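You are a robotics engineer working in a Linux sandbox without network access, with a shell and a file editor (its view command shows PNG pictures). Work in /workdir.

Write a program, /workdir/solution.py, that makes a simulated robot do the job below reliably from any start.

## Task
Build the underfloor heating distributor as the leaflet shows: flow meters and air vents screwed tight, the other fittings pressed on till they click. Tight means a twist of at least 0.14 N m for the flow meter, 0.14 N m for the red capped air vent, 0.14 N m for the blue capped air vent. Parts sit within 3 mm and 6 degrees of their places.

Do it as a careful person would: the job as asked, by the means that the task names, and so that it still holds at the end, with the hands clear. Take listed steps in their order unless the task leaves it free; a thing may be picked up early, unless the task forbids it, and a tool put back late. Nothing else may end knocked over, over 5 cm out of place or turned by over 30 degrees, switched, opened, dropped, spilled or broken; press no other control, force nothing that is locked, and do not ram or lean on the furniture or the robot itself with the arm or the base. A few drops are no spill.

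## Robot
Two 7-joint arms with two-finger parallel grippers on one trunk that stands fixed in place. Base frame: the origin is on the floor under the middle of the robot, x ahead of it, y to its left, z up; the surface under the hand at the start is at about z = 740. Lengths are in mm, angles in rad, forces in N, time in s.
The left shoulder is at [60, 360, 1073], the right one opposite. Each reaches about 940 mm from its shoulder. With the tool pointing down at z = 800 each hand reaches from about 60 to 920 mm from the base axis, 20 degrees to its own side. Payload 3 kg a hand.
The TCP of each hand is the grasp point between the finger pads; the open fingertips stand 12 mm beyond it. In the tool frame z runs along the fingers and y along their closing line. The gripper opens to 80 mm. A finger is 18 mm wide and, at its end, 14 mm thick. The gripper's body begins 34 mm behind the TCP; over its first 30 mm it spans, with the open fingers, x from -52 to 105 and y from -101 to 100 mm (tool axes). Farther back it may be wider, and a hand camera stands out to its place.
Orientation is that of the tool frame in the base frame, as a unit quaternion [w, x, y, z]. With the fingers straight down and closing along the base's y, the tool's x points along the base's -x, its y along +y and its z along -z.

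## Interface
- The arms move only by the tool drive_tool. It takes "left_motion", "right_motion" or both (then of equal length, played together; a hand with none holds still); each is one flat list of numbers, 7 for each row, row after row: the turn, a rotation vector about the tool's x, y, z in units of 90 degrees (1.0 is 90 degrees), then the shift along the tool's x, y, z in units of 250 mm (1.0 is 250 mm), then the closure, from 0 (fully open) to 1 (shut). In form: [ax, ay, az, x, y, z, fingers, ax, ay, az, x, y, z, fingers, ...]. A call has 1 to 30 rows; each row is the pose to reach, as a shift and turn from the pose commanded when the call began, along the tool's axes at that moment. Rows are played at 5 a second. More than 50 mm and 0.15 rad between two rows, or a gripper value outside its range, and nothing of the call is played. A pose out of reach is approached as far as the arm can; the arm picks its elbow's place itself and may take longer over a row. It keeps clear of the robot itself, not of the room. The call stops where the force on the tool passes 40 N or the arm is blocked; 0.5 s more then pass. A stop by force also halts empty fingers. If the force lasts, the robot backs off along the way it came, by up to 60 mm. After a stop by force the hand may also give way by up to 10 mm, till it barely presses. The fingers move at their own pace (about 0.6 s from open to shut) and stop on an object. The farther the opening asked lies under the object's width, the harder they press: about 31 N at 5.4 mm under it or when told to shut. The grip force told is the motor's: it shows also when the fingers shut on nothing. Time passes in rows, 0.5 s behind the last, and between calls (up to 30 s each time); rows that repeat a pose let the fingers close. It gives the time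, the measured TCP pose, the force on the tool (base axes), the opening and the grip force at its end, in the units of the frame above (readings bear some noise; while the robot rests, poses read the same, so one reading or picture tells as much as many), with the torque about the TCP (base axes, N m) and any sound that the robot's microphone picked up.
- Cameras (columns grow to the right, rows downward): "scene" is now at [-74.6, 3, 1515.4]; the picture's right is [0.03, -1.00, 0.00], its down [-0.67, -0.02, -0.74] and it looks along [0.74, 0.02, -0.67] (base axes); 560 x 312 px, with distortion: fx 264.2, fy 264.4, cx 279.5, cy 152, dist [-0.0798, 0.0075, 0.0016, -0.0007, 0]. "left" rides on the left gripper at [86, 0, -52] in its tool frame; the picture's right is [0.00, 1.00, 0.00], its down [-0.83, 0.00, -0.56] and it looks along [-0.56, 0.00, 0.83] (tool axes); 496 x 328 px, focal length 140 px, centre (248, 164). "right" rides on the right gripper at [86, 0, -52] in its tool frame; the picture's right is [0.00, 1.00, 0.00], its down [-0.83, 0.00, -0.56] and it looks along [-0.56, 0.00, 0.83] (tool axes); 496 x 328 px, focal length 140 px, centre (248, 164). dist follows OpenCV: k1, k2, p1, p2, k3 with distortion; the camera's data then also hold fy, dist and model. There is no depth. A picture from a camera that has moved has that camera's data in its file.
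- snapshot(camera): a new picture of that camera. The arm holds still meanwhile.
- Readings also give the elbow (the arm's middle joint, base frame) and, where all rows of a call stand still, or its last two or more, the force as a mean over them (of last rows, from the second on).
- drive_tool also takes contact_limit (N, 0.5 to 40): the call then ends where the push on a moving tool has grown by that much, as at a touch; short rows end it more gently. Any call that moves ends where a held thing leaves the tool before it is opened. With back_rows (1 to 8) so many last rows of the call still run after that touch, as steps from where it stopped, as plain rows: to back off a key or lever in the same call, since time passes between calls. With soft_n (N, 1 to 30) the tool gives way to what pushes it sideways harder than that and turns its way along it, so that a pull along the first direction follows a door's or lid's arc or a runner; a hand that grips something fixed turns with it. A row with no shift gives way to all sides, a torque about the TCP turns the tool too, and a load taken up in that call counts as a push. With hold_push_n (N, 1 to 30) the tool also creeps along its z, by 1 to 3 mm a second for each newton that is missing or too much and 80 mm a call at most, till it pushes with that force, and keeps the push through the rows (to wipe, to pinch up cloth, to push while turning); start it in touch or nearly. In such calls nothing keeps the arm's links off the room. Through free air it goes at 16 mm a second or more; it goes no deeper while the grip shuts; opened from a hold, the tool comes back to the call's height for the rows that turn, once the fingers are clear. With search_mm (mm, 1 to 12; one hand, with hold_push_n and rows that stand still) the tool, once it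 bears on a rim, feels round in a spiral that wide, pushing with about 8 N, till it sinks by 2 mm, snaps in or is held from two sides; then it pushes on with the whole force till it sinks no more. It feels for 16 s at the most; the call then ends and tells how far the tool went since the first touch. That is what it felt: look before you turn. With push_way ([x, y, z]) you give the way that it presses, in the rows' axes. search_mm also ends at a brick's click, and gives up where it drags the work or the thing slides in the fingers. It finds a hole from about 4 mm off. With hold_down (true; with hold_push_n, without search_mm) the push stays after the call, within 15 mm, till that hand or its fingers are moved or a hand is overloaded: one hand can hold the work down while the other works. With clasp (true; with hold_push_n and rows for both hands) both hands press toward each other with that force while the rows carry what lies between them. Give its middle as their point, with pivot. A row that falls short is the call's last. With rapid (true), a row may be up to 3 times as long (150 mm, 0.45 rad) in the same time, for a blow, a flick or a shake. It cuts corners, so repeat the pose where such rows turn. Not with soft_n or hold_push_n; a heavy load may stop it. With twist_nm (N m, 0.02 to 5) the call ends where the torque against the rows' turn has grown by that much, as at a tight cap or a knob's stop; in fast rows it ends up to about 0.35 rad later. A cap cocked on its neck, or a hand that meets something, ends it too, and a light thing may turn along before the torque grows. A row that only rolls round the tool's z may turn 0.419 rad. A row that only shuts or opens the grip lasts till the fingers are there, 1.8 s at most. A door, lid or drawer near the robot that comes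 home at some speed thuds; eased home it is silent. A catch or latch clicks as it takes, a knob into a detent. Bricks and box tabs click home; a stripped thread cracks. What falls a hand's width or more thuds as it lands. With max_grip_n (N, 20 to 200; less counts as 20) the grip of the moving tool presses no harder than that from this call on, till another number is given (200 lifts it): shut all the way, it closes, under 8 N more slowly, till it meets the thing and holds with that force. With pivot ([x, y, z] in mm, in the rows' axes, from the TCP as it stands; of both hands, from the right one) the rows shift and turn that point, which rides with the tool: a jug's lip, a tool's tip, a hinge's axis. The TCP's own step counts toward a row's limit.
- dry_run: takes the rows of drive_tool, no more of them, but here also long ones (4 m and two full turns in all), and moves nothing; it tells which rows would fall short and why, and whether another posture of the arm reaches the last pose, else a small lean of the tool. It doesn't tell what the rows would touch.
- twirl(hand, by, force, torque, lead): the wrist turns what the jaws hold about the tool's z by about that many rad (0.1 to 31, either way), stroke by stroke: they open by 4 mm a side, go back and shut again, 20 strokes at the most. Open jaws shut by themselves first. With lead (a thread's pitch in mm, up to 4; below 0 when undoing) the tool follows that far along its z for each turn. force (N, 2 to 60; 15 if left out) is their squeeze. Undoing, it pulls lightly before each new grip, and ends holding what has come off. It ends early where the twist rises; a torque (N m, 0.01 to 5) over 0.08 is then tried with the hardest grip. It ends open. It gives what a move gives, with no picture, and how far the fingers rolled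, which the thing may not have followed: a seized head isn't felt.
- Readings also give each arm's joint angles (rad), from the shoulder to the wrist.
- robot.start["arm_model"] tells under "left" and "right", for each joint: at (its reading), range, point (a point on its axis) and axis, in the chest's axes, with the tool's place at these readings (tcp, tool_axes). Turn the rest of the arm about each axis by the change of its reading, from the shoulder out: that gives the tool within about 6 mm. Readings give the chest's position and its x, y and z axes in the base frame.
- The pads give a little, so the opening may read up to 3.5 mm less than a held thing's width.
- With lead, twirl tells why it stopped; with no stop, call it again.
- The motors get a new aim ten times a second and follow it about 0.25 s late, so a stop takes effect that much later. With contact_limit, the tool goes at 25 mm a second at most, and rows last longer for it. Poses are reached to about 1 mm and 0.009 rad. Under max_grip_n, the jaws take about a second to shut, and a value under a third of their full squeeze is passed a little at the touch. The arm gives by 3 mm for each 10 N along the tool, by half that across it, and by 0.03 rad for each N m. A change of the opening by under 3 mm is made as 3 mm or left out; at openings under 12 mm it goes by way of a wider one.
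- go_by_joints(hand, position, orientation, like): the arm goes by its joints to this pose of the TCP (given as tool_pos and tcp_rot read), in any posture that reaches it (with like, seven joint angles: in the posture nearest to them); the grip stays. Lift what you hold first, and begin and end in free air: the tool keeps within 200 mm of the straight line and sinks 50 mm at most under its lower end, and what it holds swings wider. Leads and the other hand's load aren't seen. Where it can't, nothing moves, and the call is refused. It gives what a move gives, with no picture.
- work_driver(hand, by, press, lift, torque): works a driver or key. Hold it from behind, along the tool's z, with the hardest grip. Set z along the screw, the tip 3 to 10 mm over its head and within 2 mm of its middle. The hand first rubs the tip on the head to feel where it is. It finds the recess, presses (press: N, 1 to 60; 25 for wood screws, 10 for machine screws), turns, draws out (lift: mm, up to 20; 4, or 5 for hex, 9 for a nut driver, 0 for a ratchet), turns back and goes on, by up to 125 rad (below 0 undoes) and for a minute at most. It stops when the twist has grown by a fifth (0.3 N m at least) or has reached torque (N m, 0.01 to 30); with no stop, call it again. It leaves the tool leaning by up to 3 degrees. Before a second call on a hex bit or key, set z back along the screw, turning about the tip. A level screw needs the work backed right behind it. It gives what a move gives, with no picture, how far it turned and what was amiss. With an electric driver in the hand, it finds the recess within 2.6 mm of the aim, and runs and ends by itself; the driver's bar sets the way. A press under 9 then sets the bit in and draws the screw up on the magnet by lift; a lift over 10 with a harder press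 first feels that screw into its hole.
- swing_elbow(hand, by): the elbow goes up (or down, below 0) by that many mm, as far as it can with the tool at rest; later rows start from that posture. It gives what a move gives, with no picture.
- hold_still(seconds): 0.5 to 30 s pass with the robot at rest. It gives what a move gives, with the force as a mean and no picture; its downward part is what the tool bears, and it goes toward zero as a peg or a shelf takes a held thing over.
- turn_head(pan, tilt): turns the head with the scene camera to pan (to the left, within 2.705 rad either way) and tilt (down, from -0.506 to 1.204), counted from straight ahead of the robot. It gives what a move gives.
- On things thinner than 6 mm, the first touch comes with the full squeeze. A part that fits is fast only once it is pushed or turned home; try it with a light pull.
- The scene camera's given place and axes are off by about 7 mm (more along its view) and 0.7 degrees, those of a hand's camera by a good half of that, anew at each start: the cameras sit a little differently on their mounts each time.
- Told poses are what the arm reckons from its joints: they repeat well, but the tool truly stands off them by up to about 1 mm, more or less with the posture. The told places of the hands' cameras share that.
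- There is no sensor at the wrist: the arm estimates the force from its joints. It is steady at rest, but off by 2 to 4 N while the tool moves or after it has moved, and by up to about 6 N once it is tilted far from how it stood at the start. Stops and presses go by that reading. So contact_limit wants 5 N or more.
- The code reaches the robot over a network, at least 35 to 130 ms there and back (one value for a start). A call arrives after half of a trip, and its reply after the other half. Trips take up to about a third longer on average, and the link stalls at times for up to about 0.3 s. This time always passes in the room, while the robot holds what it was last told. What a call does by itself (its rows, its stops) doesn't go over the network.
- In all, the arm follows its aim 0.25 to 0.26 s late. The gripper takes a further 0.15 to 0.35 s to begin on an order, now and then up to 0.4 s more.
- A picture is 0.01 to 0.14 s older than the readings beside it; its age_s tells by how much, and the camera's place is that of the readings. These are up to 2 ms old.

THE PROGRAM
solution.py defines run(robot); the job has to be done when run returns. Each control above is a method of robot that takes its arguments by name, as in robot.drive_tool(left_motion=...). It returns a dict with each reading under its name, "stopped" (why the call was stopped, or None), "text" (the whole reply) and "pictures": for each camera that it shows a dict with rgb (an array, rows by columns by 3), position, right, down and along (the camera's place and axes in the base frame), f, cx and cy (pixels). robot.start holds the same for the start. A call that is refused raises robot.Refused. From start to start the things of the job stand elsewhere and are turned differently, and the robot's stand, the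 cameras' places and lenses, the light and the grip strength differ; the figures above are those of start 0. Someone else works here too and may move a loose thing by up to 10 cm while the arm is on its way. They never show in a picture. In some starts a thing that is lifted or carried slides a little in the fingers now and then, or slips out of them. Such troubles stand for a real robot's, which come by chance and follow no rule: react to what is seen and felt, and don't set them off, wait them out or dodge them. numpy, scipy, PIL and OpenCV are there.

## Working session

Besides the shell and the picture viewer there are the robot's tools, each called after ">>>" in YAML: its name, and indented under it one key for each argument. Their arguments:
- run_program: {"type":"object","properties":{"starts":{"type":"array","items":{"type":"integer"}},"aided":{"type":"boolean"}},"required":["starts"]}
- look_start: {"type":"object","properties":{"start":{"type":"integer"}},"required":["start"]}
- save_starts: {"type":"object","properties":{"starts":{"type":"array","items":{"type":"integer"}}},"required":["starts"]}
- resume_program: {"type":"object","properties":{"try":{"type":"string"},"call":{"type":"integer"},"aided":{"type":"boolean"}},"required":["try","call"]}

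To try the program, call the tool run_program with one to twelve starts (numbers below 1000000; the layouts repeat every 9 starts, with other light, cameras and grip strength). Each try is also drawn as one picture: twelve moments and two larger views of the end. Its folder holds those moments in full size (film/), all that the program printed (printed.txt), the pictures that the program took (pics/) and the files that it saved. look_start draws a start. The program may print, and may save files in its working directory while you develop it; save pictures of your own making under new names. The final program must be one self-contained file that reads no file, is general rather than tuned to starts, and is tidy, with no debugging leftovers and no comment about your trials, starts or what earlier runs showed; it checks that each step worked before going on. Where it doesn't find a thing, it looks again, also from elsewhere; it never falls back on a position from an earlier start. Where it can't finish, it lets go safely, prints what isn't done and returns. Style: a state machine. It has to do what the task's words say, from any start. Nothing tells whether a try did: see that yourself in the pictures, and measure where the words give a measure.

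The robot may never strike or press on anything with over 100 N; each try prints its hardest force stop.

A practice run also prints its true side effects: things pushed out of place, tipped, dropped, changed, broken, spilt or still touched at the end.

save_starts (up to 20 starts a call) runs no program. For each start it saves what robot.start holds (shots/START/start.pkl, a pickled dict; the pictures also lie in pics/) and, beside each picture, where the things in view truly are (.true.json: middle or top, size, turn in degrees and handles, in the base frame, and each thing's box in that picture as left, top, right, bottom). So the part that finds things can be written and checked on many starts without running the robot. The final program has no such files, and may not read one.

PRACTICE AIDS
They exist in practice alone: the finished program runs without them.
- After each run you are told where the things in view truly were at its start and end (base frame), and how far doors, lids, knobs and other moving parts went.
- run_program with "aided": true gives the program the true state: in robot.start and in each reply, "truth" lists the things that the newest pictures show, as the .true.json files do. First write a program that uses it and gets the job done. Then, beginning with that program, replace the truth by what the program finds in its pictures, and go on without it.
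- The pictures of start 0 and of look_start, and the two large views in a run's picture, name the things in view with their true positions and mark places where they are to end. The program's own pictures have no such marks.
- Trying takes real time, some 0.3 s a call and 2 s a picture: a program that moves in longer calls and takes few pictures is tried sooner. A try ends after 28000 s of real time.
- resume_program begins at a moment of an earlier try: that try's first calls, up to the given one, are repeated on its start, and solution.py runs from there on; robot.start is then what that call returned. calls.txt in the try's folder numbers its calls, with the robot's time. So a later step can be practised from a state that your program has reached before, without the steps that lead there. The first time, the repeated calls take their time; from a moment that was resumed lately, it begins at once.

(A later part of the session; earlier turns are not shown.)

```bash
cd /workdir/dev/src; cat 30_fit.py 35_world.py
```

```text
# ---------------------------------------------------------------- finding things in pictures

SLIDE, LIFT, SPIN, TIP = [0, 1], [2], [5], [3, 4]       # ways in which a thing may be off
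FREE = SLIDE + LIFT + TIP + SPIN


def outline(thing, view, others, near=None):
    """Points on a thing's visible colour edges: places, pixels, outward ways, colours within and without."""
    eye = (view.pos - thing.pos) @ thing.rot
    pieces = []
    for k, solid in enumerate(thing.shape.solids):
        front = solid.normals @ eye > solid.levels
        edges = solid.edges[front[solid.edges[:, 2]] != front[solid.edges[:, 3]]]
        a, b = solid.corners[edges[:, 0]], solid.corners[edges[:, 1]]
        counts = np.ceil(np.linalg.norm(b - a, axis=1) / 3).astype(int)
        edge = np.repeat(np.arange(len(a)), counts)
        share = (np.arange(len(edge)) - (np.cumsum(counts) - counts)[edge] + 0.5) / counts[edge]
        points = a[edge] + share[:, None] * (b - a)[edge]
        pieces.append(np.c_[points, points + 0.05 * unit(b - a)[edge],
                            points + 0.01 * (points - solid.corners.mean(0)), np.full(len(edge), k)])
    pieces = np.vstack(pieces)
    points, owner = thing.place(pieces[:, :3]), pieces[:, 9].astype(int)
    pixels, depths = view.project(points)
    keep = (depths > 15) & view.within(pixels, 4)
    if near is not None:
        keep &= np.linalg.norm(points - near[0], axis=1) < near[1]
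    pieces, points, owner, pixels = pieces[keep], points[keep], owner[keep], pixels[keep]
    along, away = (view.project(thing.place(pieces[:, k:k + 3]))[0] - pixels for k in (3, 6))
    ways = unit(along[:, ::-1] * [1, -1] + 1e-12)
    ways *= np.sign(np.sum(ways * away, 1))[:, None]
    scene = [thing, *others, *view.fingers]
    _, inner, solids = view.behold(scene, pixels - ways)
    behind, outer, _ = view.behold(scene, pixels + 1.2 * ways)
    keep = (solids == owner) & (behind > np.linalg.norm(points - view.pos, axis=1) - 4)
    keep &= (inner != outer) & (np.minimum(inner, outer) < GREY)
    return points[keep], pixels[keep], ways[keep], inner[keep], outer[keep]


def edge_offsets(view, pixels, ways, inner, outer, reach):
    """How far along their ways the picture's edges lie from these pixels; NaN where there is none."""
    steps = np.arange(-reach - 2, reach + 2.1, 0.5)
    u, v = np.float32(pixels[:, None] + steps[None, :, None] * ways[:, None]).transpose(2, 0, 1)
    rgb = cv2.remap(view.rgb, u, v, cv2.INTER_CUBIC, borderMode=cv2.BORDER_REPLICATE).astype(np.float32)
    looks = np.array([cv2.remap(colour, u, v, cv2.INTER_LINEAR) for colour in view.colours])
    index = np.arange(len(pixels))
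    sides = looks[inner, index] - looks[outer, index]
    contrast = ramp(sides[:, :-6] - sides[:, 6:], 0.1, 0.5)
    response = np.linalg.norm(rgb[:, 4:-2] - rgb[:, 2:-4], axis=2) * contrast
    best = response[:, 1:-1].argmax(1) + 1
    before, top, after = (response[index, best + k] for k in (-1, 0, 1))
    offsets = steps[best + 3] + 0.25 * (after - before) / np.maximum(2 * top - before - after, 1e-3)
    return np.where((top > 6) & (top >= before) & (top >= after), offsets, np.nan)


@dataclass
class Fit:
    """A thing's pose in pictures; how many points of its outline they should show, and the share that they do."""
    pose: Pose
    points: int
    share: float


def settle(thing, views, ways_off, others=(), near=None, reaches=(4, 2.5, 1.5)):
    """The pose near a thing's own in which its outline lies on the pictures' edges."""
    others = [t for t in others if t is not thing]
    about = thing.middle if near is None else near[0]
    basis = np.eye(6)[ways_off] if np.ndim(ways_off) == 1 else np.array(ways_off)
    for reach in reaches:
        slopes, offsets = [np.zeros((0, len(basis)))], [np.zeros(0)]
        for view in views:
            points, pixels, ways, inner, outer = outline(thing, view, others, near)
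            if len(points):
                shifts = basis[:, None, :3] + np.cross(np.radians(basis[:, None, 3:]), points - about)
                slopes.append(np.sum((view.project(points + 0.1 * shifts)[0] - pixels) * ways, 2).T * 10)
                offsets.append(edge_offsets(view, pixels, ways, inner, outer, reach))
        slopes, offsets = np.vstack(slopes), np.concatenate(offsets)
        found = np.isfinite(offsets)
        slopes, misses, step = slopes[found], offsets[found], np.zeros(len(basis))
        for scale in (reach, reach / 2, 0.7, 0.5, 0.5):
            weights = 1 / (1 + ((misses - slopes @ step) / scale) ** 2)
            step = np.linalg.solve(slopes.T * weights @ slopes + 0.3 * np.eye(len(basis)), slopes.T * weights @ misses)
        shift, twist = np.split(step @ basis, 2)
        thing = Thing(thing.name, thing.turned(Rotation.from_rotvec(twist, degrees=True).as_matrix(), about).shifted(shift))
    return Fit(thing, len(offsets), np.sum(abs(misses - slopes @ step) < 1) / max(len(offsets), 1))


class Search:
    """Looks in some views for things that explain colours which the known things leave unexplained."""

    def __init__(self, views, known):
        self.views, self.known, self.rng = views, [], np.random.default_rng(0)
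        self.votes = []
        for view in views:
            colours = view.colours.copy()
            for colour in (WHITE, BLACK):       # wide stretches of these are the room
                colours[colour] *= ramp(cv2.blur(colours[colour], (81, 81)), 0.7, 0.45)
            votes = 2 * colours - 1
            votes[:, view.cover(view.fingers, GREY)] = 0
            self.votes.append(votes)
        self.explain(known)

    def explain(self, things):
        """Where known things are, their colours count for nothing and other colours may be hidden."""
        self.known += things
        for view, votes in zip(self.views, self.votes):
            for colour in range(WOOD):
                mask = view.cover(things, colour)
                votes[:, mask] = np.maximum(votes[:, mask], 0)
                for shown in (WHITE, BLACK) if colour == GREY else (colour,):
                    votes[shown, mask] = 0

    def likeness(self, shape, places, rots):
        """From -1 to 1: how well the views show a shape's colours in each of these poses."""
        points, normals, colours = shape.skin
        turned = np.float32(rots).transpose(0, 2, 1)
        points, normals = np.float32(places)[:, None] + points @ turned, normals @ turned
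        total, weight = 0, 1
        for view, votes in zip(self.views, self.votes):
            sight = points - np.float32(view.pos)
            local = sight @ np.float32(view.rot)
            pixels = local[..., :2] * (view.focal / np.maximum(local[..., 2:], 5)) + np.float32(view.centre + 0.5)
            seen = view.within(pixels) & (local[..., 2] > 15)
            facing = np.maximum(-np.einsum("hnk,hnk->hn", normals, sight), 0)
            nearness = np.minimum(250 / np.linalg.norm(sight[:, 0], axis=1), 1) ** 2
            weights = facing * seen * (nearness / (facing.sum(1) + 1e-3))[:, None]
            columns, rows = np.int32(pixels * seen[..., None]).transpose(2, 0, 1)
            total, weight = total + (weights * votes[colours, rows, columns]).sum(1), weight + weights.sum(1)
        return total / weight

    def guesses(self, shape, rots, floors):
        """Places where the shape, so turned and lying on such floors, would cover a pixel of its colour."""
        points, _, colours = shape.skin
        chosen, source = self.rng.integers(len(points), size=len(rots)), self.rng.integers(len(self.views), size=len(rots))
        offsets = np.einsum("hij,hj->hi", rots, points[chosen])
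        heights = floors - (rots[:, 2] @ shape.corners.T).min(1) + offsets[:, 2]
        places = np.full(offsets.shape, np.nan)
        for k, (view, votes) in enumerate(zip(self.views, self.votes)):
            for colour in set(colours):
                pixels = np.argwhere(votes[colour] > 0.3)[:, ::-1]
                pixels = pixels[view.rays(pixels)[:, 2] < -0.2]
                mine = (source == k) & (colours[chosen] == colour)
                if len(pixels):
                    places[mine] = view.meet(self.rng.choice(pixels, mine.sum()), heights[mine]) - offsets[mine]
        return places

    def find(self, name, rots, floors, allowed, ways_off):
        """The best pose of a thing, grown from guesses with these turns, and its likeness."""
        shape = SHAPES[name]
        places = self.guesses(shape, rots, floors)
        kept = np.flatnonzero(allowed(places + rots @ shape.middle))[:1200 if len(ways_off) < 4 else 8000]
        if not len(kept):
            return None, -1.0
        places, rots = places[kept], rots[kept]
        scores = self.likeness(shape, places, rots)
        spread = np.zeros(6)
        spread[ways_off] = np.r_[np.ones(3), np.full(3, 80 / shape.radius)][ways_off]
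        for size in (5, 3, 1.5) if len(ways_off) < 4 else (6, 5, 4, 3, 2, 1.5, 1):
            best = np.argsort(-scores)[:20 if len(ways_off) < 4 else 40]
            steps = self.rng.normal(size=(len(best), 20, 6)) * size * spread
            steps[:, 0] = 0
            steps, parents = steps.reshape(-1, 6), np.repeat(best, 20)
            middles = places[parents] + rots[parents] @ shape.middle + steps[:, :3]
            rots = Rotation.from_rotvec(steps[:, 3:], degrees=True).as_matrix() @ rots[parents]
            places = middles - rots @ shape.middle
            scores = self.likeness(shape, places, rots) - ~allowed(middles)
            if size > 2:            # each line of descent keeps its best, so that none is crowded out early
                winners = scores.reshape(-1, 20).argmax(1) + 20 * np.arange(len(best))
                places, rots, scores = places[winners], rots[winners], scores[winners]
        best = scores.argmax()
        return Thing(name, Pose(places[best], rots[best])), float(scores[best])

    def upright(self, name, floor, allowed, yaws=(0, 360)):
        rots = turn("z", self.rng.uniform(*yaws, size=(8000, 1)))
        return self.find(name, rots, floor, allowed, SLIDE + SPIN)

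    def fallen(self, name, floors, allowed):
        if name in BARS:        # a bar may lie on any side, but neither steeply nor end for end
            rots = turn("ZXY", self.rng.normal(size=(30000, 3)) * [15, 6, 90])
        else:
            rots = Rotation.from_quat(self.rng.normal(size=(30000, 4))).as_matrix()
        return self.find(name, rots, self.rng.choice(floors, len(rots)), allowed, FREE)


# ---------------------------------------------------------------- what stands where

@dataclass(frozen=True)
class Kind:
    width: float            # between the pads
    heights: tuple          # of the pads' middle over the foot; beyond the first two, for fallen parts alone
    entered: float          # a foot that stands no higher than this over its seat has found its stud
    screwed: bool = False
    round: bool = True


KINDS = {
    "bar": Kind(32.0, (16,), 4.0, round=False),
    "clamp": Kind(20.0, (13.5, 15, 7, 10), 5.5, round=False),
    "meter": Kind(14.6, (38, 43, 30), 7.6, screwed=True),
    "actuator": Kind(39.2, (32, 37, 25), 5.5),
    "vent": Kind(28.6, (27, 31, 22), 7.6, screwed=True),
    "thermometer": Kind(33.2, (15, 19, 8, 11), 8.4),
    "wheel": Kind(40.0, (15, 19, 8, 11), 8.7),
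}
REST_HEIGHT, OUTLETS = 26.0, 18.0       # a bar's underside on its rest; how far its outlets hang down
WALL = 245.0                            # how far behind the board's middle the leaflet stands


def kind_of(thing):
    return KINDS[thing.name.split()[-1]]


def stands(thing):
    return thing.tilt < 4


class Slot:
    """A place in the distributor, given in the frame of the board or bar that carries it."""

    def __init__(self, name, base, offset):
        self.name, self.base, self.offset, self.filled = name, base, Pose(offset, np.eye(3)), False
        self.part = Thing(name, self.seat)

    @property
    def seat(self):
        return self.base @ self.offset


def leaflet(board):
    """All slots, in the order in which they are filled."""
    bars = {colour: Slot(f"{colour} bar", board, SEATS[colour]) for colour in ("blue", "red")}

    def on_bar(colour, name, along):
        return Slot(name, bars[colour].part, vec(0, along, BAR_TOP))

    return [*bars.values(),
            *(Slot("clamp", board, SEATS[colour] + vec(0, y, BAR_TOP)) for y in BRACKETS for colour in SEATS),
            *(on_bar("red", "flow meter", y) for y in STUDS),
            *(on_bar("blue", "actuator", y) for y in STUDS),
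            *(on_bar(colour, f"{colour} vent", VENT_STUD) for colour in ("blue", "red")),
            *(on_bar(colour, f"{colour} thermometer", DIAL_STUD) for colour in ("red", "blue")),
            *(on_bar(colour, f"{colour} wheel", WHEEL_STEM) for colour in ("red", "blue"))]


class Terrain:
    """The heights of some things, as seen from above."""
    CORNER, SIZE = np.array([0, -1200]), np.array([1400, 2400])

    def __init__(self, things):
        self.things, self.grids = things, {}

    def shortfall(self, points, margin):
        """By how much sets of points would have to rise to keep a margin from the things."""
        if margin not in self.grids:
            self.grids[margin] = np.zeros(self.SIZE, np.float32)
            for thing in self.things:
                heights, corner = thing.relief(margin)
                i, j = corner - self.CORNER
                window = self.grids[margin][i:i + heights.shape[0], j:j + heights.shape[1]]
                np.maximum(window, heights, out=window)
        cells = np.clip(np.int32(points[..., :2] - self.CORNER + 0.5), 0, self.SIZE - 1)
        return (self.grids[margin][cells[..., 0], cells[..., 1]] - points[..., 2]).max(-1)


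class World:
    """What is known of the table and the things on it."""
    RARITY = ("bar", "actuator", "wheel", "thermometer", "vent", "meter", "clamp")      # plainest to see first

    def __init__(self, table):
        self.table, self.board = table, None
        self.rests, self.slots, self.loose, self.missing = [], [], [], []

    @property
    def fixtures(self):
        return [self.board, *self.rests, *(slot.part for slot in self.slots if slot.filled)] if self.board else []

    @property
    def things(self):
        return self.fixtures + self.loose

    def terrain(self, without=None):
        return Terrain([thing for thing in self.things if thing is not without])

    def within(self, points):
        """Whether points lie in the space where the job's things can be."""
        x, y, z = points.T
        far = self.board.pos[0] + WALL if self.board else 1000
        return (x > 380) & (x < far) & (abs(y) < 750) & (z > self.table) & (z < self.table + 150)

    def lose(self, part):
        self.loose.remove(part)
        self.missing.append(part)

    def refit(self, thing, views, distance, **options):
        """A thing's pose in those views that are near enough; what stands is taken to stay upright."""
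        views = [view for view in views if np.linalg.norm(view.pos - thing.middle) < distance + thing.shape.radius]
        if stands(thing):
            ways_off = SLIDE if thing.name != "board" and kind_of(thing).round else SLIDE + SPIN
        else:
            ways_off = FREE if len(views) > 1 else SLIDE + SPIN
        return settle(thing, views, ways_off, self.things, **options)

    def review(self, views):
        """Corrects the poses of the loose parts that these views show well, or finds them missing."""
        for part in list(self.loose):
            fit = self.refit(part, views, 200)
            if fit.points > 15 and fit.share > 0.45:
                part.put(fit.pose)
            elif fit.points > 25 and fit.share < 0.2:
                self.lose(part)

    def find_board(self, views):
        guess, _ = Search(views, []).upright("board", self.table, self.within, (-25, 25))
        fit = guess and self.refit(guess, views, 300)
        if not fit or fit.share < 0.4:
            raise Trouble("the board is not to be seen")
        self.board = Thing("board", fit.pose)
        self.slots = leaflet(self.board)
        self.missing = [Thing(slot.name, slot.seat) for slot in self.slots]

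    def find_missing(self, views):
        search = Search(views, self.things)
        for part in sorted(self.missing, key=lambda part: self.RARITY.index(part.name.split()[-1])):
            fits = self.standing_fits(part.name, search)
            if not any(fit.share > 0.55 for fit in fits):
                fits += self.fallen_fits(part.name, search)
            best = max(fits, key=lambda fit: fit.share, default=None)
            if best and best.share > 0.42:
                part.put(best.pose)
                self.missing.remove(part)
                self.loose.append(part)
                search.explain([part])
                if part.name in BARS and len(self.rests) < len(BARS):
                    self.rests.append(Thing("rest", part.at_height(self.table)))

    def standing_fits(self, name, search):
        if name in BARS:
            guesses = [search.upright(name, self.table + REST_HEIGHT - OUTLETS, self.within, (-25, 25))]
        else:
            guesses = [search.upright(name, self.table, self.within)]
        fits = [self.refit(guess, search.views, 350) for guess, likeness in guesses if likeness > -0.1]
        return [fit for fit in fits if fit.points > 15]

    def fallen_fits(self, name, search):
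        guess, likeness = search.fallen(name, (self.table, self.table, self.table + 12), self.within)
        fits = [self.refit(guess, search.views, 350, reaches=(4, 3, 2.5, 2, 1.5, 1.5))] if likeness > 0 else []
        return [fit for fit in fits if fit.points > 15]
```

```bash
cd /workdir/dev/src; cat 40_plan.py 50_hand.py
```

```text
# ---------------------------------------------------------------- planning grips and routes

PAD = 3.5                               # from the TCP to the pads' middle, along the fingers
SPINS = np.arange(-180, 180, 15)
SPARE = 14.0                            # how much wider than a part the fingers open to take it
BAR_OPENING, BAR_GRIP, ROCKING = 62.0, 25.0, 12.0


def box_points(low, high, step):
    axes = [np.linspace(a, b, int(np.ceil((b - a) / step)) + 1) for a, b in zip(low, high)]
    points = np.stack(np.meshgrid(*axes), -1).reshape(-1, 3)
    return points[((points == low) | (points == high)).any(1)]


@lru_cache
def gripper_points(opening):
    """Points on the fingers, body, plug, camera and wrist, in the tool's frame."""
    finger = box_points((-9, 0, -34), (9, 14, 12), 4.7)
    finger[:, 1] = opening / 2 + finger[:, 1] * (1 + ramp(finger[:, 2], 0, -26) * 12 / 14)
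    return np.float32(np.vstack([
        finger, finger * [1, -1, 1],
        box_points((-20, -102, -50), (20, 102, -34), 9), box_points((-31, -102, -90), (31, 102, -50), 16),
        box_points((-52, -16, -81), (-20, 16, -44), 9), box_points((20, -13, -70), (108, 13, -42), 9),
        *(drum(55, (z, z - 40), GREY, sides=16).corners for z in (-120, -200))]))


def shoulder(side):
    return vec(60, 360 * SIGN[side], 1073)


def strain(side, pos, rot, table):
    """How awkward poses are for an arm: 0 if handy, infinite if out of its reach."""
    ahead = rot[..., 2]
    arm = pos - 207 * ahead - shoulder(side)
    along = np.sum(arm * ahead, -1, keepdims=True)
    wrist = arm - 88 * unit(arm - along * ahead)
    stretch = np.linalg.norm(wrist, axis=-1)
    yaw = SIGN[side] * np.degrees(np.arctan2(-rot[..., 1, 0], -rot[..., 0, 0]))
    outward = yaw - SIGN[side] * np.degrees(np.arctan2(arm[..., 1], arm[..., 0]))
    possible = (stretch < 716) & (outward < 124) & (yaw > -166) & (wrist[..., 2] + shoulder(side)[2] > table + 100)
    cost = np.interp(stretch, (670, 705, 716), (0, 1.4, 3)) + np.interp(abs(outward), (45, 100, 124), (0, 0.5, 3))
    return np.where(possible, cost, np.inf)


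def ease(world, terrain, side, poses, opening):
    """How good each of an array of tool poses is: its room in mm, less its strain; -inf if it is impossible."""
    pos, rot = np.float32(poses.pos).reshape(-1, 3), np.float32(poses.rot).reshape(-1, 3, 3)
    strains, room = strain(side, pos, rot, world.table), np.full(len(pos), -np.inf)
    hopeful, cloud = np.flatnonzero(np.isfinite(strains)), gripper_points(opening)
    for margin, points in ((0, cloud[::9]), (1.5, cloud), (3, cloud), (5, cloud)):
        points = pos[hopeful, None] + points @ rot[hopeful].transpose(0, 2, 1)
        free = (points[..., 2] > world.table + 1 + margin / 3) & (points[..., 0] < world.board.pos[0] + WALL - margin)
        hopeful = hopeful[free.all(1) & (terrain.shortfall(points, margin) <= 0)]
        room[hopeful] = margin or -np.inf
    return (room - strains).reshape(poses.pos.shape[:-1])


def grip(spin, lean, point, shy=0.0):
    """The tool's pose in a part's frame, with the pads' middle at a point or a little short of it."""
    rot = tool(spin, lean)
    return Pose(point - (PAD + shy) * rot[:, 2], rot)


def combined(frames, grips):
    """The tool's poses for each grip on each frame, as one pose of arrays."""
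    (places, rots), (offsets, turns) = ((np.array([p.pos for p in poses]), np.array([p.rot for p in poses]))
                                        for poses in (frames, grips))
    return Pose(places + np.einsum("sij,gj->gsi", rots, offsets), np.einsum("sij,gjk->gsik", rots, turns))


def alike(pose, kind):
    """The frames in which a part looks the same."""
    return [Pose(pose.pos, pose.rot @ turn("z", spin)) for spin in (SPINS if kind.round else (0, 180))]


@dataclass
class Move:
    """One part's way in one hand, to its slot or to a free spot on the table."""
    side: str
    part: Thing
    grip: Pose              # the tool in the part's frame, as it closes
    place: Pose             # the tool where it lets go
    width: float
    slot: Slot = None
    score: float = 0.0

    @property
    def pick(self):
        return self.part @ self.grip


def release_opening(part, width):
    return width + (6.5 if part.name == "clamp" else 9.0)


def pairings(world, side, part, width, grips, frames, slot=None):
    """The moves that take a part with one of these grips into one of these frames."""
    picks = combined(alike(part, kind_of(part)), grips)
    pick_ease = ease(world, world.terrain(), side, picks, width + SPARE)
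    usable = np.flatnonzero(np.isfinite(pick_ease).any(1))
    if not len(usable):
        return []
    places = combined(frames, [grips[g] for g in usable])
    place_ease = ease(world, world.terrain(part), side, places, release_opening(part, width))
    if slot and kind_of(part).screwed:          # the strokes need room to both sides
        narrow, wide = (np.min([np.roll(place_ease, k, 1) for k in range(-n, n + 1)], 0) for n in (1, 3))
        place_ease = np.maximum(narrow - 3, np.maximum(wide, np.minimum(np.roll(narrow, 1, 1), np.roll(narrow, -1, 1)) - 1))
    moves = []
    for row, g in enumerate(usable):
        starts, goals = (tool_angles(rots) for rots in (picks.rot[g], places.rot[row]))
        scores = (pick_ease[g] - 0.03 * abs(starts[:, 1]))[:, None] + place_ease[row]
        scores -= 0.008 * abs(starts[:, None, 0] - goals[:, 0]) + 0.3 * g / len(grips)
        for i, j in zip(*np.unravel_index(np.argsort(-scores, None)[:6], scores.shape)):
            if np.isfinite(scores[i, j]):
                moves.append(Move(side, part, part.inverse() @ Pose(picks.pos[g, i], picks.rot[g, i]),
                                  Pose(places.pos[row, j], places.rot[row, j]), width, slot, scores[i, j]))
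    return moves


def upright_grips(kind):
    return [grip(0, lean, height * UP) for height in kind.heights[:2] for lean in range(-30, 31, 5)]


def fitting_moves(world, slot, part):
    """The moves that take a standing part straight to a slot."""
    kind = kind_of(part)
    moves = [move for side in SIGN
             for move in pairings(world, side, part, kind.width, upright_grips(kind), alike(slot.seat, kind), slot)]
    for move in moves:
        move.score -= apart(part.pos, slot.seat.pos) / 100
    return moves


def fitters(world, slot):
    """The hands that can work at a slot."""
    kind = kind_of(slot)
    places = combined(alike(slot.seat, kind), [grip(0, lean, kind.heights[0] * UP) for lean in (0, 10, 20)])
    return [side for side in SIGN if np.isfinite(strain(side, places.pos, places.rot, world.table)).any()]


def free_spots(world, part, slot):
    """Places in front of the board from which a part can go on to a slot, nearest first."""
    spots = [world.board.place(vec(x, y, 0)) for x in (-175, -215, -255) for y in range(-480, 481, 30)]
    spots = [spot for spot in spots
             if (apart(spot, part.pos) > 50 or not stands(part))
             and all(apart(spot, other.middle) > other.shape.radius + 55 for other in world.loose if other is not part)
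             and any(strain(side, spot + 20 * UP, DOWN, world.table) < 0.5 for side in fitters(world, slot))]
    return sorted(spots, key=lambda spot: apart(spot, part.middle) + 0.3 * apart(spot, slot.seat.pos))


def lying_at(part, spot, tilt, across):
    """The frames of a part that touches the table at a spot, tilted about the grip's closing line."""
    frames = []
    for yaw in SPINS:
        rot = turn("ZYZ", [yaw, tilt, -across])
        lowest = (part.shape.corners @ rot[2]).min()
        frames.append(Pose(spot - flat(rot @ part.shape.middle) - lowest * UP, rot))
    return frames


def aside_moves(world, part, slot):
    """Sets of moves that take a part to a free spot and leave it as upright as they can, best set first."""
    kind, across, width = kind_of(part), 0, kind_of(part).width
    grips, tilts = upright_grips(kind), [0]
    if not stands(part):
        if not kind.round and abs(part.rot[2, 1]) > 0.3:        # on its side, a clamp is taken end to end
            across, width = 90, np.ptp(part.shape.corners[:, 0])
        grips = [grip(across, lean, height * UP, shy)
                 for shy in (0, 5) for height in kind.heights for lean in range(-180, 180, 5)]
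        tilts = [tilt for tilt in (0, 8, 16, 60, 75, 90, 100, 110) if tilt < max(part.tilt - 40, 1)]
    for tilt in tilts:
        for spot in free_spots(world, part, slot)[:8:2]:
            frames = [frame for sign in {tilt, -tilt} for frame in lying_at(part, spot, sign, across)]
            yield [move for side in SIGN for move in pairings(world, side, part, width, grips, frames)]


def bar_moves(world, slot, bar):
    """The moves that take a bar from its rest to its seat, each with the loose parts that are in its way.

    The rest is so far off that the tool has to reach it rolled back; the bar rolls with it as the grip shuts."""
    side = "left" if bar.pos[1] > world.board.pos[1] else "right"
    axis = vec(0, BAR_GRIP, BAR_TOP / 2)
    options = []
    for lean in (-10, -16, -22):
        level = grip(90 * SIGN[side], lean, axis)
        for roll in range(24, 39, 2):
            rolled = level.turned(turn("y", -roll), axis).shifted(vec(-3, 0, 0))
            move = Move(side, bar, rolled, slot.seat @ level, BAR_TOP, slot)
            poses = (move.pick, rocked(move.pick, ROCKING), move.place)
            strains = sum(strain(side, pose.pos, pose.rot, world.table) for pose in poses)
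            if np.isfinite(strains):
                swept = [poses[0], *(backed(poses[1], way) for way in (0, 20, 40, 60))]
                points = np.vstack([*(pose.place(gripper_points(BAR_OPENING)) for pose in swept),
                                    slot.seat.place(bar.shape.frame)])
                blockers = [part for part in world.loose
                            if part.name not in BARS and Terrain([part]).shortfall(points, 5) > 0]
                move.score = -10 * len(blockers) - roll / 4 - strains / 2
                options.append((move, blockers))
    return sorted(options, key=lambda option: -option[0].score)


def rocked(pose, angle):
    """The tool turned about the closing line through the pads' middle."""
    return pose.turned(Rotation.from_rotvec(-angle * pose.rot[:, 1], degrees=True).as_matrix(), pose.place(PAD * UP))


def backed(pose, way):
    return pose.shifted(-way * pose.rot[:, 2])


def shut_in(world):
    """The loose parts that could not be taken any more once the distributor has grown around them."""
    built = [world.board, *world.rests, *(slot.part for slot in world.slots)]
    parts = []
    for part in world.loose:
        if part.name not in BARS and stands(part):
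            kind = kind_of(part)
            step = min(k for k, slot in enumerate(world.slots[::-1]) if slot.name == part.name)
            terrain = Terrain([part, *built[:len(built) - step - 1]])
            picks = combined(alike(part, kind), upright_grips(kind))
            if max(ease(world, terrain, side, picks, kind.width + SPARE).max() for side in SIGN) < 1.6:
                parts.append(part)
    return parts


def stepped(waypoints, pace):
    """Poses, one for each row of motion, along waypoints of x, y, z, yaw, lean and roll."""
    steps = np.diff(waypoints, axis=0)
    costs = np.max([np.linalg.norm(steps[:, :3], axis=1) / pace, -steps[:, 2] / 15,
                    np.linalg.norm(steps[:, 3:], axis=1) / 7], 0)
    total = np.r_[0, np.cumsum(costs + 1e-6)]
    marks = np.linspace(0, total[-1], int(np.ceil(total[-1])) + 1)[1:]
    rows = np.transpose([np.interp(marks, total, column) for column in np.transpose(waypoints)])
    return [Pose(row[:3], tool(*row[3:])) for row in rows]


def waypoint(pose):
    return np.r_[pose.pos, tool_angles(pose.rot)]


def route(terrain, start, goal, cloud, floor, pace, margin=17):
    """A way up, across and down toward a goal, as low as the floor and the margin over the things allow."""
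    line = np.linspace(waypoint(start), waypoint(goal), 80)
    points = line[:, None, :3] * [1, 1, 0] + cloud @ np.array([tool(*row[3:]).T for row in line])
    needed = np.maximum(terrain.shortfall(points, margin), floor - points[..., 2].min(1))
    needed[[0, -1]] = np.maximum(needed[[0, -1]], line[[0, -1], 2])
    ridge = np.minimum(np.maximum.accumulate(needed), np.maximum.accumulate(needed[::-1])[::-1])
    run = np.linspace(0, apart(start.pos, goal.pos) + np.linalg.norm(line[-1, 3:] - line[0, 3:]), len(line))
    line[:, 2] = (ridge - abs(run - run[:, None])).max(1)
    rise = stepped([waypoint(start), line[0]], pace)
    return rise + rise[-1:] + stepped(line, pace) + stepped([line[-1], waypoint(goal.at_height(needed[-1]))], pace)


# ---------------------------------------------------------------- the hands

CRUISE, LOW = 72.0, 10.0        # least height over the table of an empty gripper, and of a carried part


class Hand:
    def __init__(self, robot, side):
        self.robot, self.side, self.mount = robot, side, np.zeros(6)
        self.asked, self.log = 80.0, ""
        self.part, self.hold, self.width = None, None, 0.0      # what it holds, and that thing's pose in the tool
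        self.read(robot.start)

    def read(self, reply):
        w, *xyz = reply[f"{self.side}_tcp_rot"]
        self.pose = Pose(vec(*reply[f"{self.side}_tool_pos"]), Rotation.from_quat([*xyz, w]).as_matrix())
        self.opening = reply[f"{self.side}_opening"]
        self.stopped = reply.get("stopped") or ""
        self.log += reply["text"]

    def rows(self, poses, openings):
        rows = []
        for pose, opening in zip(poses, openings):
            step = self.pose.inverse() @ pose
            rows += [*Rotation.from_matrix(step.rot).as_rotvec(degrees=True) / 90, *step.pos / 250, 1 - opening / 80]
        return {f"{self.side}_motion": [float(value) for value in rows]}

    def play(self, poses, openings=None, **options):
        """Moves through poses; tells whether it got to their end without a stop."""
        openings = np.broadcast_to(self.asked if openings is None else openings, len(poses))
        for first in range(0, len(poses), 30):
            part = slice(first, first + 30)
            self.asked = openings[part][-1]
            self.read(self.robot.drive_tool(**self.rows(poses[part], openings[part]), **options))
            if self.part:
                self.part.put(self.pose @ self.hold)
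                if self.opening < self.width - 6 or "left the tool" in self.stopped:
                    raise Trouble(f"the {self.part.name} slipped out of the fingers")
            if self.stopped:
                return False
        return True

    def can_reach(self, poses):
        reply = self.robot.dry_run(**self.rows(poses, [self.asked] * len(poses)))
        return "short by" not in reply["text"]

    def jaws(self, opening, **options):
        self.play([self.pose] * 2, opening, **options)

    def let_go(self, opening):
        self.part = None
        self.jaws(opening)

    def travel(self, world, goal, opening=None):
        """Goes over all things toward a goal, and stops at the safe height above it."""
        opening = self.asked if opening is None else opening
        if self.part:
            cloud = np.vstack([gripper_points(self.width), self.hold.place(self.part.shape.frame)])
            poses = route(world.terrain(self.part), self.pose, goal, cloud, world.table + LOW, 28)
        else:
            poses = route(world.terrain(), self.pose, goal, gripper_points(max(opening, self.asked)),
                          world.table + CRUISE, 42)
        rising = [apart(pose.pos, self.pose.pos) < 0.01 and pose is not poses[-1] for pose in poses]
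        if not self.play(poses, np.where(np.cumprod(rising), self.asked, opening)):
            raise Trouble(f"the {self.side} hand was stopped on its way")

    def feel(self, goal, limit=8.0, slow=0.0, way=UP):
        """Lines up with a goal and goes to it against a way, for the last mm slowly; tells whether it touched."""
        distance = max((self.pose.pos - goal.pos) @ way, 0.0)
        slow = min(slow, distance)
        above, near = goal.shifted(distance * way), goal.shifted(slow * way)
        poses = stepped([waypoint(self.pose), waypoint(above)], 10) + [above]
        poses += stepped([waypoint(above), waypoint(near)], 15) + stepped([waypoint(near), waypoint(goal)], 2)
        return not self.play(poses, contact_limit=limit)

    def look(self):
        picture = self.robot.snapshot(camera=self.side)["pictures"][self.side]
        fingers = [Thing("finger", self.pose @ Pose(vec(0, way * self.opening / 2, 0), np.diag([way, way, 1.0])))
                   for way in (1, -1)]
        return View(picture, self.mount, fingers)

    def look_twice(self, world, goal, opening=None):
        """Views from beside a goal and from over it, which together tell heights."""
        across = unit(flat(goal.rot[:, 1]))
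        across *= np.sign(across @ (shoulder(self.side) - goal.pos))
        views = []
        for pose in (goal.shifted(45 * across), goal):
            self.travel(world, pose, opening)
            views.append(self.look())
        return views
```

```bash
cd /workdir/dev/src; cat 60_machine.py
```

```text
# ---------------------------------------------------------------- the state machine

# Poses of the left hand, mirrored for the right: x, y, height over the table, yaw, lean and roll.
SURVEY_POSES = ((560, 260, 160, 0, 0, 0), (760, 130, 190, 0, 10, 0), (760, 400, 180, 0, 10, 0),
                (720, 330, 160, 70, 0, 0), (720, 260, 160, -80, 0, 0), (560, 200, 140, -70, -20, 0),
                (520, 180, 120, 0, -25, 0), (520, 280, 130, 0, 0, 25), (520, 160, 130, 0, 0, -25),
                (560, 220, 120, 60, 15, 0))
PARKED = (450, 480, 210, 0, 0, 0)
TABLE = 740.0                   # about; the cameras measure it
PITCH, TURNS = 2.0, 3.0         # of the threads
TWIST = 0.22                    # N m; a stroke that meets this much has found its part tight
SLOT_TRIES, ALL_TRIES = 16, 50  # setbacks and moves aside that one slot and the whole job may take

State = Enum("State", "SURVEY PLAN AIM PICK CARRY LAY INSERT PRESS SCREW RELEASE CHECK FIND RECOVER INSPECT END")


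class Hopeless(Exception):
    """The job cannot be finished."""


def aligned(place, hold, seat, kind):
    """The tool's pose near a planned one that puts a held part squarely into its seat."""
    rot = swing((place @ hold).rot[:, 2], seat.rot[:, 2]) @ place.rot
    if not kind.round:
        rot = turn("z", wrap(seat.yaw - (Pose(place.pos, rot) @ hold).yaw, 180)) @ rot
    return Pose(seat.pos - rot @ hold.pos, rot)


def pecks(kind):
    """Shifts and turns with which to try a seat again."""
    if kind is KINDS["bar"]:
        return [(vec(x, y, 0), yaw) for y in (0, 1.8, -1.8)
                for x, yaw in ((0, 0), (1.3, 0), (-1.3, 0), (0, 0.8), (0, -0.8))]
    return [(turn("z", angle) @ vec(radius, 0, 0), 0) for radius, count in ((0, 1), (1.4, 6), (2.8, 10))
            for angle in np.arange(count) * 360 / count]


class Builder:
    """Each state is the method of its name, and gives the next state."""

    def __init__(self, robot):
        self.robot, self.world = robot, World(TABLE)
        self.hands = {side: Hand(robot, side) for side in SIGN}
        self.hand = None            # the one at work; the other is parked
        self.move = self.seat = self.taken = None
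        self.tries, self.slot_tries, self.all_tries = [], 0, 0

    def run(self, state=State.SURVEY):
        try:
            while state is not State.END:
                state = self.step(state)
        except Hopeless as reason:
            print(f"Giving up: {reason}.")
        self.withdraw()
        undone = [slot.name for slot in self.world.slots if not slot.filled] if self.world.board else ["everything"]
        print(f"Not fitted: {', '.join(undone)}." if undone else "The distributor is built.")

    def step(self, state):
        try:
            return getattr(self, state.name.lower())()
        except (Trouble, self.robot.Refused) as trouble:
            print(f"{state.name}: {trouble}")
            self.spend_try()
            return State.RECOVER

    def spend_try(self):
        self.slot_tries, self.all_tries = self.slot_tries + 1, self.all_tries + 1
        if self.slot_tries > SLOT_TRIES or self.all_tries > ALL_TRIES:
            raise Hopeless("too many tries have failed")

    def withdraw(self):
        for hand in self.hands.values():
            try:
                if hand.part:
                    self.put_down()
                self.park(hand)
            except (Trouble, self.robot.Refused) as trouble:
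                print(f"Withdrawing: {trouble}")

    def stance(self, hand, values):
        x, y, height, yaw, lean, roll = values
        sign = SIGN[hand.side]
        return Pose(vec(x, sign * y, self.world.table + height), tool(sign * yaw, lean, sign * roll))

    def take(self, side):
        """Makes one hand the working one."""
        for hand in self.hands.values():
            if hand.side != side:
                self.park(hand)
        self.hand = self.hands[side]
        return self.hand

    def park(self, hand):
        goal = self.stance(hand, PARKED)
        if apart(hand.pose.pos, goal.pos) > 20:
            hand.travel(self.world, goal, 80)

    def look_round(self, side, stances):
        hand, views = self.take(side), []
        for values in stances:
            hand.travel(self.world, self.stance(hand, values), 80)
            views.append(hand.look())
        return views

    # ---- looking

    def survey(self):
        views, tables = [], []
        for side, hand in self.hands.items():
            own = self.look_round(side, SURVEY_POSES)
            hand.mount, table = calibrate(own, self.world.table)
            for view in own:
                view.correct(hand.mount)
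            views, tables = views + own, tables + [table]
        self.world.table = float(np.mean(tables))
        self.world.find_board(views)
        self.world.find_missing(views)
        return State.PLAN

    def find(self):
        """Looks for missing parts near where they last were, and then all over the table."""
        world = self.world
        x, y, _ = world.missing[0].middle
        side = "left" if y > world.board.pos[1] else "right"
        x, y = np.clip(x, 540, 800), np.clip(SIGN[side] * y, 20, 480)
        views = self.look_round(side, ((x - 20, y + 110, 170, -55, 5, 0), (x - 70, y, 170, 0, 5, 0),
                                       (x - 30, max(y - 110, 30), 170, 45, 0, 0)))
        for side in (side, *(other for other in SIGN if other != side), None):
            world.review(views)
            world.find_missing(views)
            if not world.missing:
                return State.PLAN
            if side:
                views += self.look_round(side, SURVEY_POSES[:6])
        raise Hopeless(f"the {world.missing[0].name} is nowhere to be seen")

    def inspect(self):
        return State.END

    # ---- choosing

    def plan(self):
        world = self.world
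        if world.missing:
            self.spend_try()
            return State.FIND
        slot = next((slot for slot in world.slots if not slot.filled), None)
        if slot is None:
            return State.INSPECT
        parts = sorted((part for part in world.loose if part.name == slot.name),
                       key=lambda part: (not stands(part), apart(part.pos, slot.seat.pos)))
        self.move = self.bar_move(slot, parts[0]) if slot.name in BARS else self.part_move(slot, parts)
        if self.move is None:
            raise Hopeless(f"no way to take the {slot.name} to its place")
        if self.move.slot:
            return State.AIM
        self.spend_try()
        return State.PICK

    def bar_move(self, slot, bar):
        """Takes a bar to its seat, or first a part out of its way."""
        if not stands(bar):
            return None
        for move, blockers in bar_moves(self.world, slot, bar):
            blockers += [part for part in shut_in(self.world) if part not in blockers]
            move = self.clearing_move(blockers) if blockers else self.best([move])
            if move:
                return move
        return None

    def part_move(self, slot, parts):
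        """Takes a part to a slot; failing that to a better spot; failing that, makes room around it."""
        slots = [other for other in self.world.slots if other.name == "clamp" == slot.name and not other.filled]
        moves = [move for slot in slots or [slot] for part in parts if stands(part)
                 for move in fitting_moves(self.world, slot, part)]
        return self.best(moves) or self.clearing_move(parts)

    def clearing_move(self, parts):
        """Sets one of these parts aside, or else the nearest neighbour that can be taken."""
        def gap(other):
            return min(apart(other.middle, part.middle) for part in parts)

        others = [other for other in self.world.loose if other not in parts and other.name not in BARS]
        for part in parts + sorted((other for other in others if gap(other) < 140), key=gap):
            slot = min((slot for slot in self.world.slots if slot.name == part.name and not slot.filled),
                       key=lambda slot: apart(slot.seat.pos, part.pos))
            for moves in aside_moves(self.world, part, slot):
                move = self.best(moves)
                if move:
                    return move
        return None

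    def best(self, moves):
        """The best of these moves that the arm itself agrees to."""
        for move in sorted(moves, key=lambda move: -move.score)[:12]:
            hand, high = self.take(move.side), self.world.table + 170
            corners = [hand.pose, move.pick.at_height(high), move.pick, move.pick.at_height(high),
                       move.place.at_height(high), move.place]
            poses = []
            for start, goal in zip(corners, corners[1:]):
                half = (waypoint(start) + waypoint(goal)) / 2
                poses += [Pose(half[:3], tool(*half[3:])), goal]
            if hand.can_reach(poses):
                return move
        return None

    # ---- taking and carrying

    def aim(self):
        """Measures the seat with the empty hand, held as it will be when it brings the part."""
        slot = self.move.slot
        views = self.hand.look_twice(self.world, self.move.place, 60)
        near = None if slot.name in BARS else (slot.seat.pos, 40)
        fit = settle(slot.base, views, SLIDE + LIFT, self.world.things, near)
        if fit.share < 0.3 or fit.points < 10:
            raise Trouble(f"the seat of the {slot.name} is not to be seen")
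        self.seat = fit.pose @ slot.offset
        return State.PICK

    def pick(self):
        world, hand, move, part = self.world, self.hand, self.move, self.move.part
        is_bar = part.name in BARS
        opening = BAR_OPENING if is_bar else move.width + SPARE
        if stands(part):
            hand.travel(world, backed(rocked(move.pick, ROCKING), 70) if is_bar else move.pick, opening)
            views = [hand.look()]
        else:
            views = hand.look_twice(world, move.pick, opening)
        world.review(views)
        if world.missing:
            return State.PLAN
        if is_bar:
            goal = rocked(move.pick, ROCKING)
            touched = hand.feel(goal, way=-goal.rot[:, 2])
        elif ease(world, world.terrain(), hand.side, move.pick, opening) == -np.inf:
            self.spend_try()
            return State.PLAN
        else:
            touched = hand.feel(move.pick)
        if touched:
            raise Trouble(f"the fingers met something on their way to the {part.name}")
        views.append(hand.look())
        fit = world.refit(part, views[-1:], 200)
        if fit.share < 0.35 or apart(fit.pose.middle, part.middle) > 3.5:
            world.lose(part)
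            raise Trouble(f"the {part.name} has been moved")
        if is_bar:
            part.put(fit.pose)
            self.grip_bar()
        else:
            self.grip_part(views)
        self.taken = hand.pose
        return State.CARRY

    def grip_part(self, views):
        hand, move, part = self.hand, self.move, self.move.part
        ways_off = FREE if not stands(part) else SLIDE + LIFT + ([] if kind_of(part).round else SPIN)
        seen = settle(part, views, ways_off, self.world.things).pose
        hand.jaws(0, max_grip_n=200)
        if abs(hand.opening - move.width + 0.7) > 2.5:
            hand.jaws(move.width + SPARE)
            raise Trouble(f"the fingers did not close squarely on the {part.name}")
        hold = hand.pose.inverse() @ seen       # the pads then square the part up and centre it
        middle = (hold @ move.grip).place(PAD * UP)
        hold = hold.turned(swing((hold @ move.grip).rot[:, 1], vec(0, 1, 0)), middle).shifted(vec(0, -middle[1], 0))
        hand.part, hand.hold, hand.width = part, hold, move.width

    def grip_bar(self):
        """Shuts on a bar's edges and rocks the tool till the bar has rolled flat between the pads."""
        hand, move = self.hand, self.move
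        hand.jaws(0, max_grip_n=200)
        for _ in range(5):
            pick = move.pick.shifted(hand.pose.place(PAD * UP) - move.pick.place(PAD * UP))
            hand.play([rocked(pick, angle * ROCKING) for angle in (0.5, 0, 0.5, 1, 0.5, 0)])
            if hand.opening < move.width + 1:
                break
        if abs(hand.opening - move.width) > 1.5:
            hand.play([hand.pose] * 8, np.linspace(hand.opening, BAR_OPENING, 8))
            raise Trouble(f"the {move.part.name} does not lie flat between the pads")
        hand.part, hand.hold, hand.width = move.part, move.place.inverse() @ move.slot.seat, move.width
        lifted = Pose(hand.pose.pos + vec(-3, 0, 3), move.pick.rot)
        hand.play(stepped([waypoint(hand.pose), waypoint(lifted)], 5))

    def target(self):
        """The tool's pose with the held part in its seat."""
        return aligned(self.move.place, self.hand.hold, self.seat, kind_of(self.move.part))

    def carry(self):
        if self.move.slot is None:
            self.hand.travel(self.world, self.move.place)
            return State.LAY
        self.hand.travel(self.world, self.target())
        self.hand.log = ""
        if self.move.part.name in BARS:
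            self.look_in_hand()
        self.tries = pecks(kind_of(self.move.part))
        return State.INSERT

    def look_in_hand(self):
        """Measures how the held part has slid or tipped between the pads."""
        hand, part = self.hand, self.hand.part
        view, (x, y, z) = hand.look(), hand.pose.rot.T
        ways_off = [np.r_[x, 0, 0, 0], np.r_[z, 0, 0, 0], np.r_[0, 0, 0, y]]
        if part.name in BARS:
            ways_off.append(np.r_[0, 0, 0, 0.3 * UP])
        others = [thing for thing in self.world.things if thing is not part]

        def settled(pose, reaches):
            return settle(Thing(part.name, pose), [view], ways_off, others, (hand.pose.pos, 200), reaches)

        shifts = (0 * z, -7 * z, 7 * z, 14 * z, 9 * x, -9 * x)
        fit = max((settled(part.shifted(shift), (6, 4, 2.5)) for shift in shifts), key=lambda fit: fit.share)
        fit = settled(fit.pose, (4, 2.5, 2.5, 1.5, 1.5))
        if fit.share < 0.35:
            raise Trouble(f"the {part.name} is not to be made out between the fingers")
        hand.hold = hand.pose.inverse() @ fit.pose
        part.put(fit.pose)

    def lay(self):
        self.put_down(self.move.place)
        self.hand.travel(self.world, self.hand.pose)
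        self.world.review([self.hand.look()])
        return State.PLAN

    def put_down(self, place=None):
        """Lowers the held part till it stands and lets go; with no place given, where it was taken from."""
        hand, part = self.hand, self.hand.part
        if place is None:
            place = self.taken
            hand.travel(self.world, place)
        hand.feel(place.shifted(-1.5 * UP), slow=8)
        hand.let_go(hand.width + SPARE)
        if part.tilt < 25:
            height = self.world.table + (REST_HEIGHT if part.name in BARS else 0)
            part.put(part.turned(swing(part.rot[:, 2], UP), part.pos).at_height(height))

    # ---- fitting

    def rise(self):
        """How high the held part's foot stands over its seat."""
        return self.hand.pose.pos[2] - self.target().pos[2]

    def insert(self):
        """Lowers the part onto its seat; where it stands on a rim, looks and then tries a little to the side."""
        hand, part, kind = self.hand, self.move.part, kind_of(self.move.part)
        rim = BAR_TOP if part.name in BARS else 10
        if not self.tries:
            raise Trouble(f"the {part.name} does not go into its place")
        shift, yaw = self.tries.pop(0)
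        goal = self.target().turned(turn("z", yaw), self.seat.pos).shifted(shift)
        if self.rise() < rim + 3:
            hand.play(stepped([waypoint(hand.pose), waypoint(hand.pose.shifted((rim + 3 - self.rise()) * UP))], 5))
        touched = hand.feel(goal.shifted(-6 * UP), slow=rim + 10)
        entered = touched and self.rise() < kind.entered
        if not entered and (len(self.tries) == len(pecks(kind)) - 1 or not 0 < self.rise() < rim + 3):
            before = self.target()
            hand.play([hand.pose.shifted(3 * UP)] * 2)
            self.look_in_hand()
            if np.linalg.norm(self.target().pos - before.pos) > 0.7 and len(self.tries) > 5:
                self.tries[:2] = [(0 * UP, 0)]
        if not entered:
            return State.INSERT
        return State.RELEASE if part.name in BARS else State.SCREW if kind.screwed else State.PRESS

    def press(self):
        hand = self.hand
        for force in (28, 38):
            if "snap" not in hand.log:
                hand.feel(hand.pose.shifted(-26 * UP), force, slow=26)
        return State.RELEASE if "snap" in hand.log else State.INSERT

    def screw(self):
        """Turns the part stroke by stroke, till three strokes in a row end at the twist of a tight one."""
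        world, hand, part = self.world, self.hand, self.move.part
        wide, axis, entry = release_opening(part, hand.width), part.pos, hand.pose
        spins = np.arange(-60, 61, 5)
        sweep = combined([Pose(self.seat.pos, turn("z", spin)) for spin in spins], [self.target().shifted(-self.seat.pos)])
        free = np.isfinite(ease(world, world.terrain(part), hand.side, sweep, wide)[0])
        first = 5 * np.cumprod(free[spins > 0]).sum()
        last = -5 * np.cumprod(free[spins < 0][::-1]).sum()
        turned, stalls, spin = 0.0, 0, 0.0
        if first - last < 15:
            raise Trouble(f"there is no room to turn the {part.name}")
        while stalls < 3 and turned < (TURNS + 2) * 360:
            start, sink = hand.pose, (1.2 if turned < 60 else 0) + PITCH * (spin - last) / 360
            shares = np.linspace(0, 1, int((spin - last) / 7) + 2)[1:]
            stroke = [start.turned(turn("z", share * (last - spin)), axis).shifted(-share * sink * UP) for share in shares]
            limit = {"twist_nm": TWIST} if turned > (TURNS - 0.2) * 360 else {}
            stalls = 0 if hand.play(stroke, **limit) else stalls + 1
            reached = spin + wrap(hand.pose.yaw - start.yaw)
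            turned += max(spin - reached, 10)
            if stalls < 3:
                level = entry.at_height(hand.pose.pos[2])
                hand.part = None
                back = [level.turned(turn("z", angle), axis)
                        for angle in np.linspace(reached, first, int((first - reached) / 7) + 2)[1:]]
                hand.play([hand.pose] + back, wide)
                hand.play(back[-1:] * 3, [wide, 0, 0], max_grip_n=200)
                hand.part, spin = part, first
        return State.RELEASE

    def release(self):
        hand, part = self.hand, self.move.part
        hand.let_go(hand.width + 18 if part.name in BARS else release_opening(part, hand.width))
        part.put(Pose(self.seat.pos, part.rot if part.name == "clamp" else self.seat.rot))
        hand.travel(self.world, hand.pose)
        return State.CHECK

    def check(self):
        """Looks whether the part sits where it should."""
        world, slot, part = self.world, self.move.slot, self.move.part
        fit = settle(part, [self.hand.look()], LIFT + ([1] if part.name in BARS else []), world.things)
        if fit.share < 0.35:
            world.lose(part)
        elif abs(fit.pose.pos[2] - self.seat.pos[2]) > 2.5:
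            part.put(fit.pose)
        else:
            world.loose.remove(part)
            slot.part.put(slot.seat.shifted(fit.pose.pos - self.seat.pos if part.name in BARS else 0).at_height(slot.seat.pos[2]))
            slot.filled, self.slot_tries = True, 0
            return State.PLAN
        raise Trouble(f"the {part.name} does not sit in its place")

    def recover(self):
        """Frees the working hand and looks what has changed."""
        world, hand = self.world, self.hand
        if world.board is None:
            return State.SURVEY
        if hand.part and hand.opening < hand.width - 6 or hand.part and "left the tool" in hand.stopped:
            world.lose(hand.part)
            hand.let_go(hand.width + SPARE)
        elif hand.part:
            self.put_down()
        hand.travel(world, hand.pose)
        if not world.missing:
            world.review([hand.look()])
        return State.PLAN


def run(robot):
    Builder(robot).run()
```

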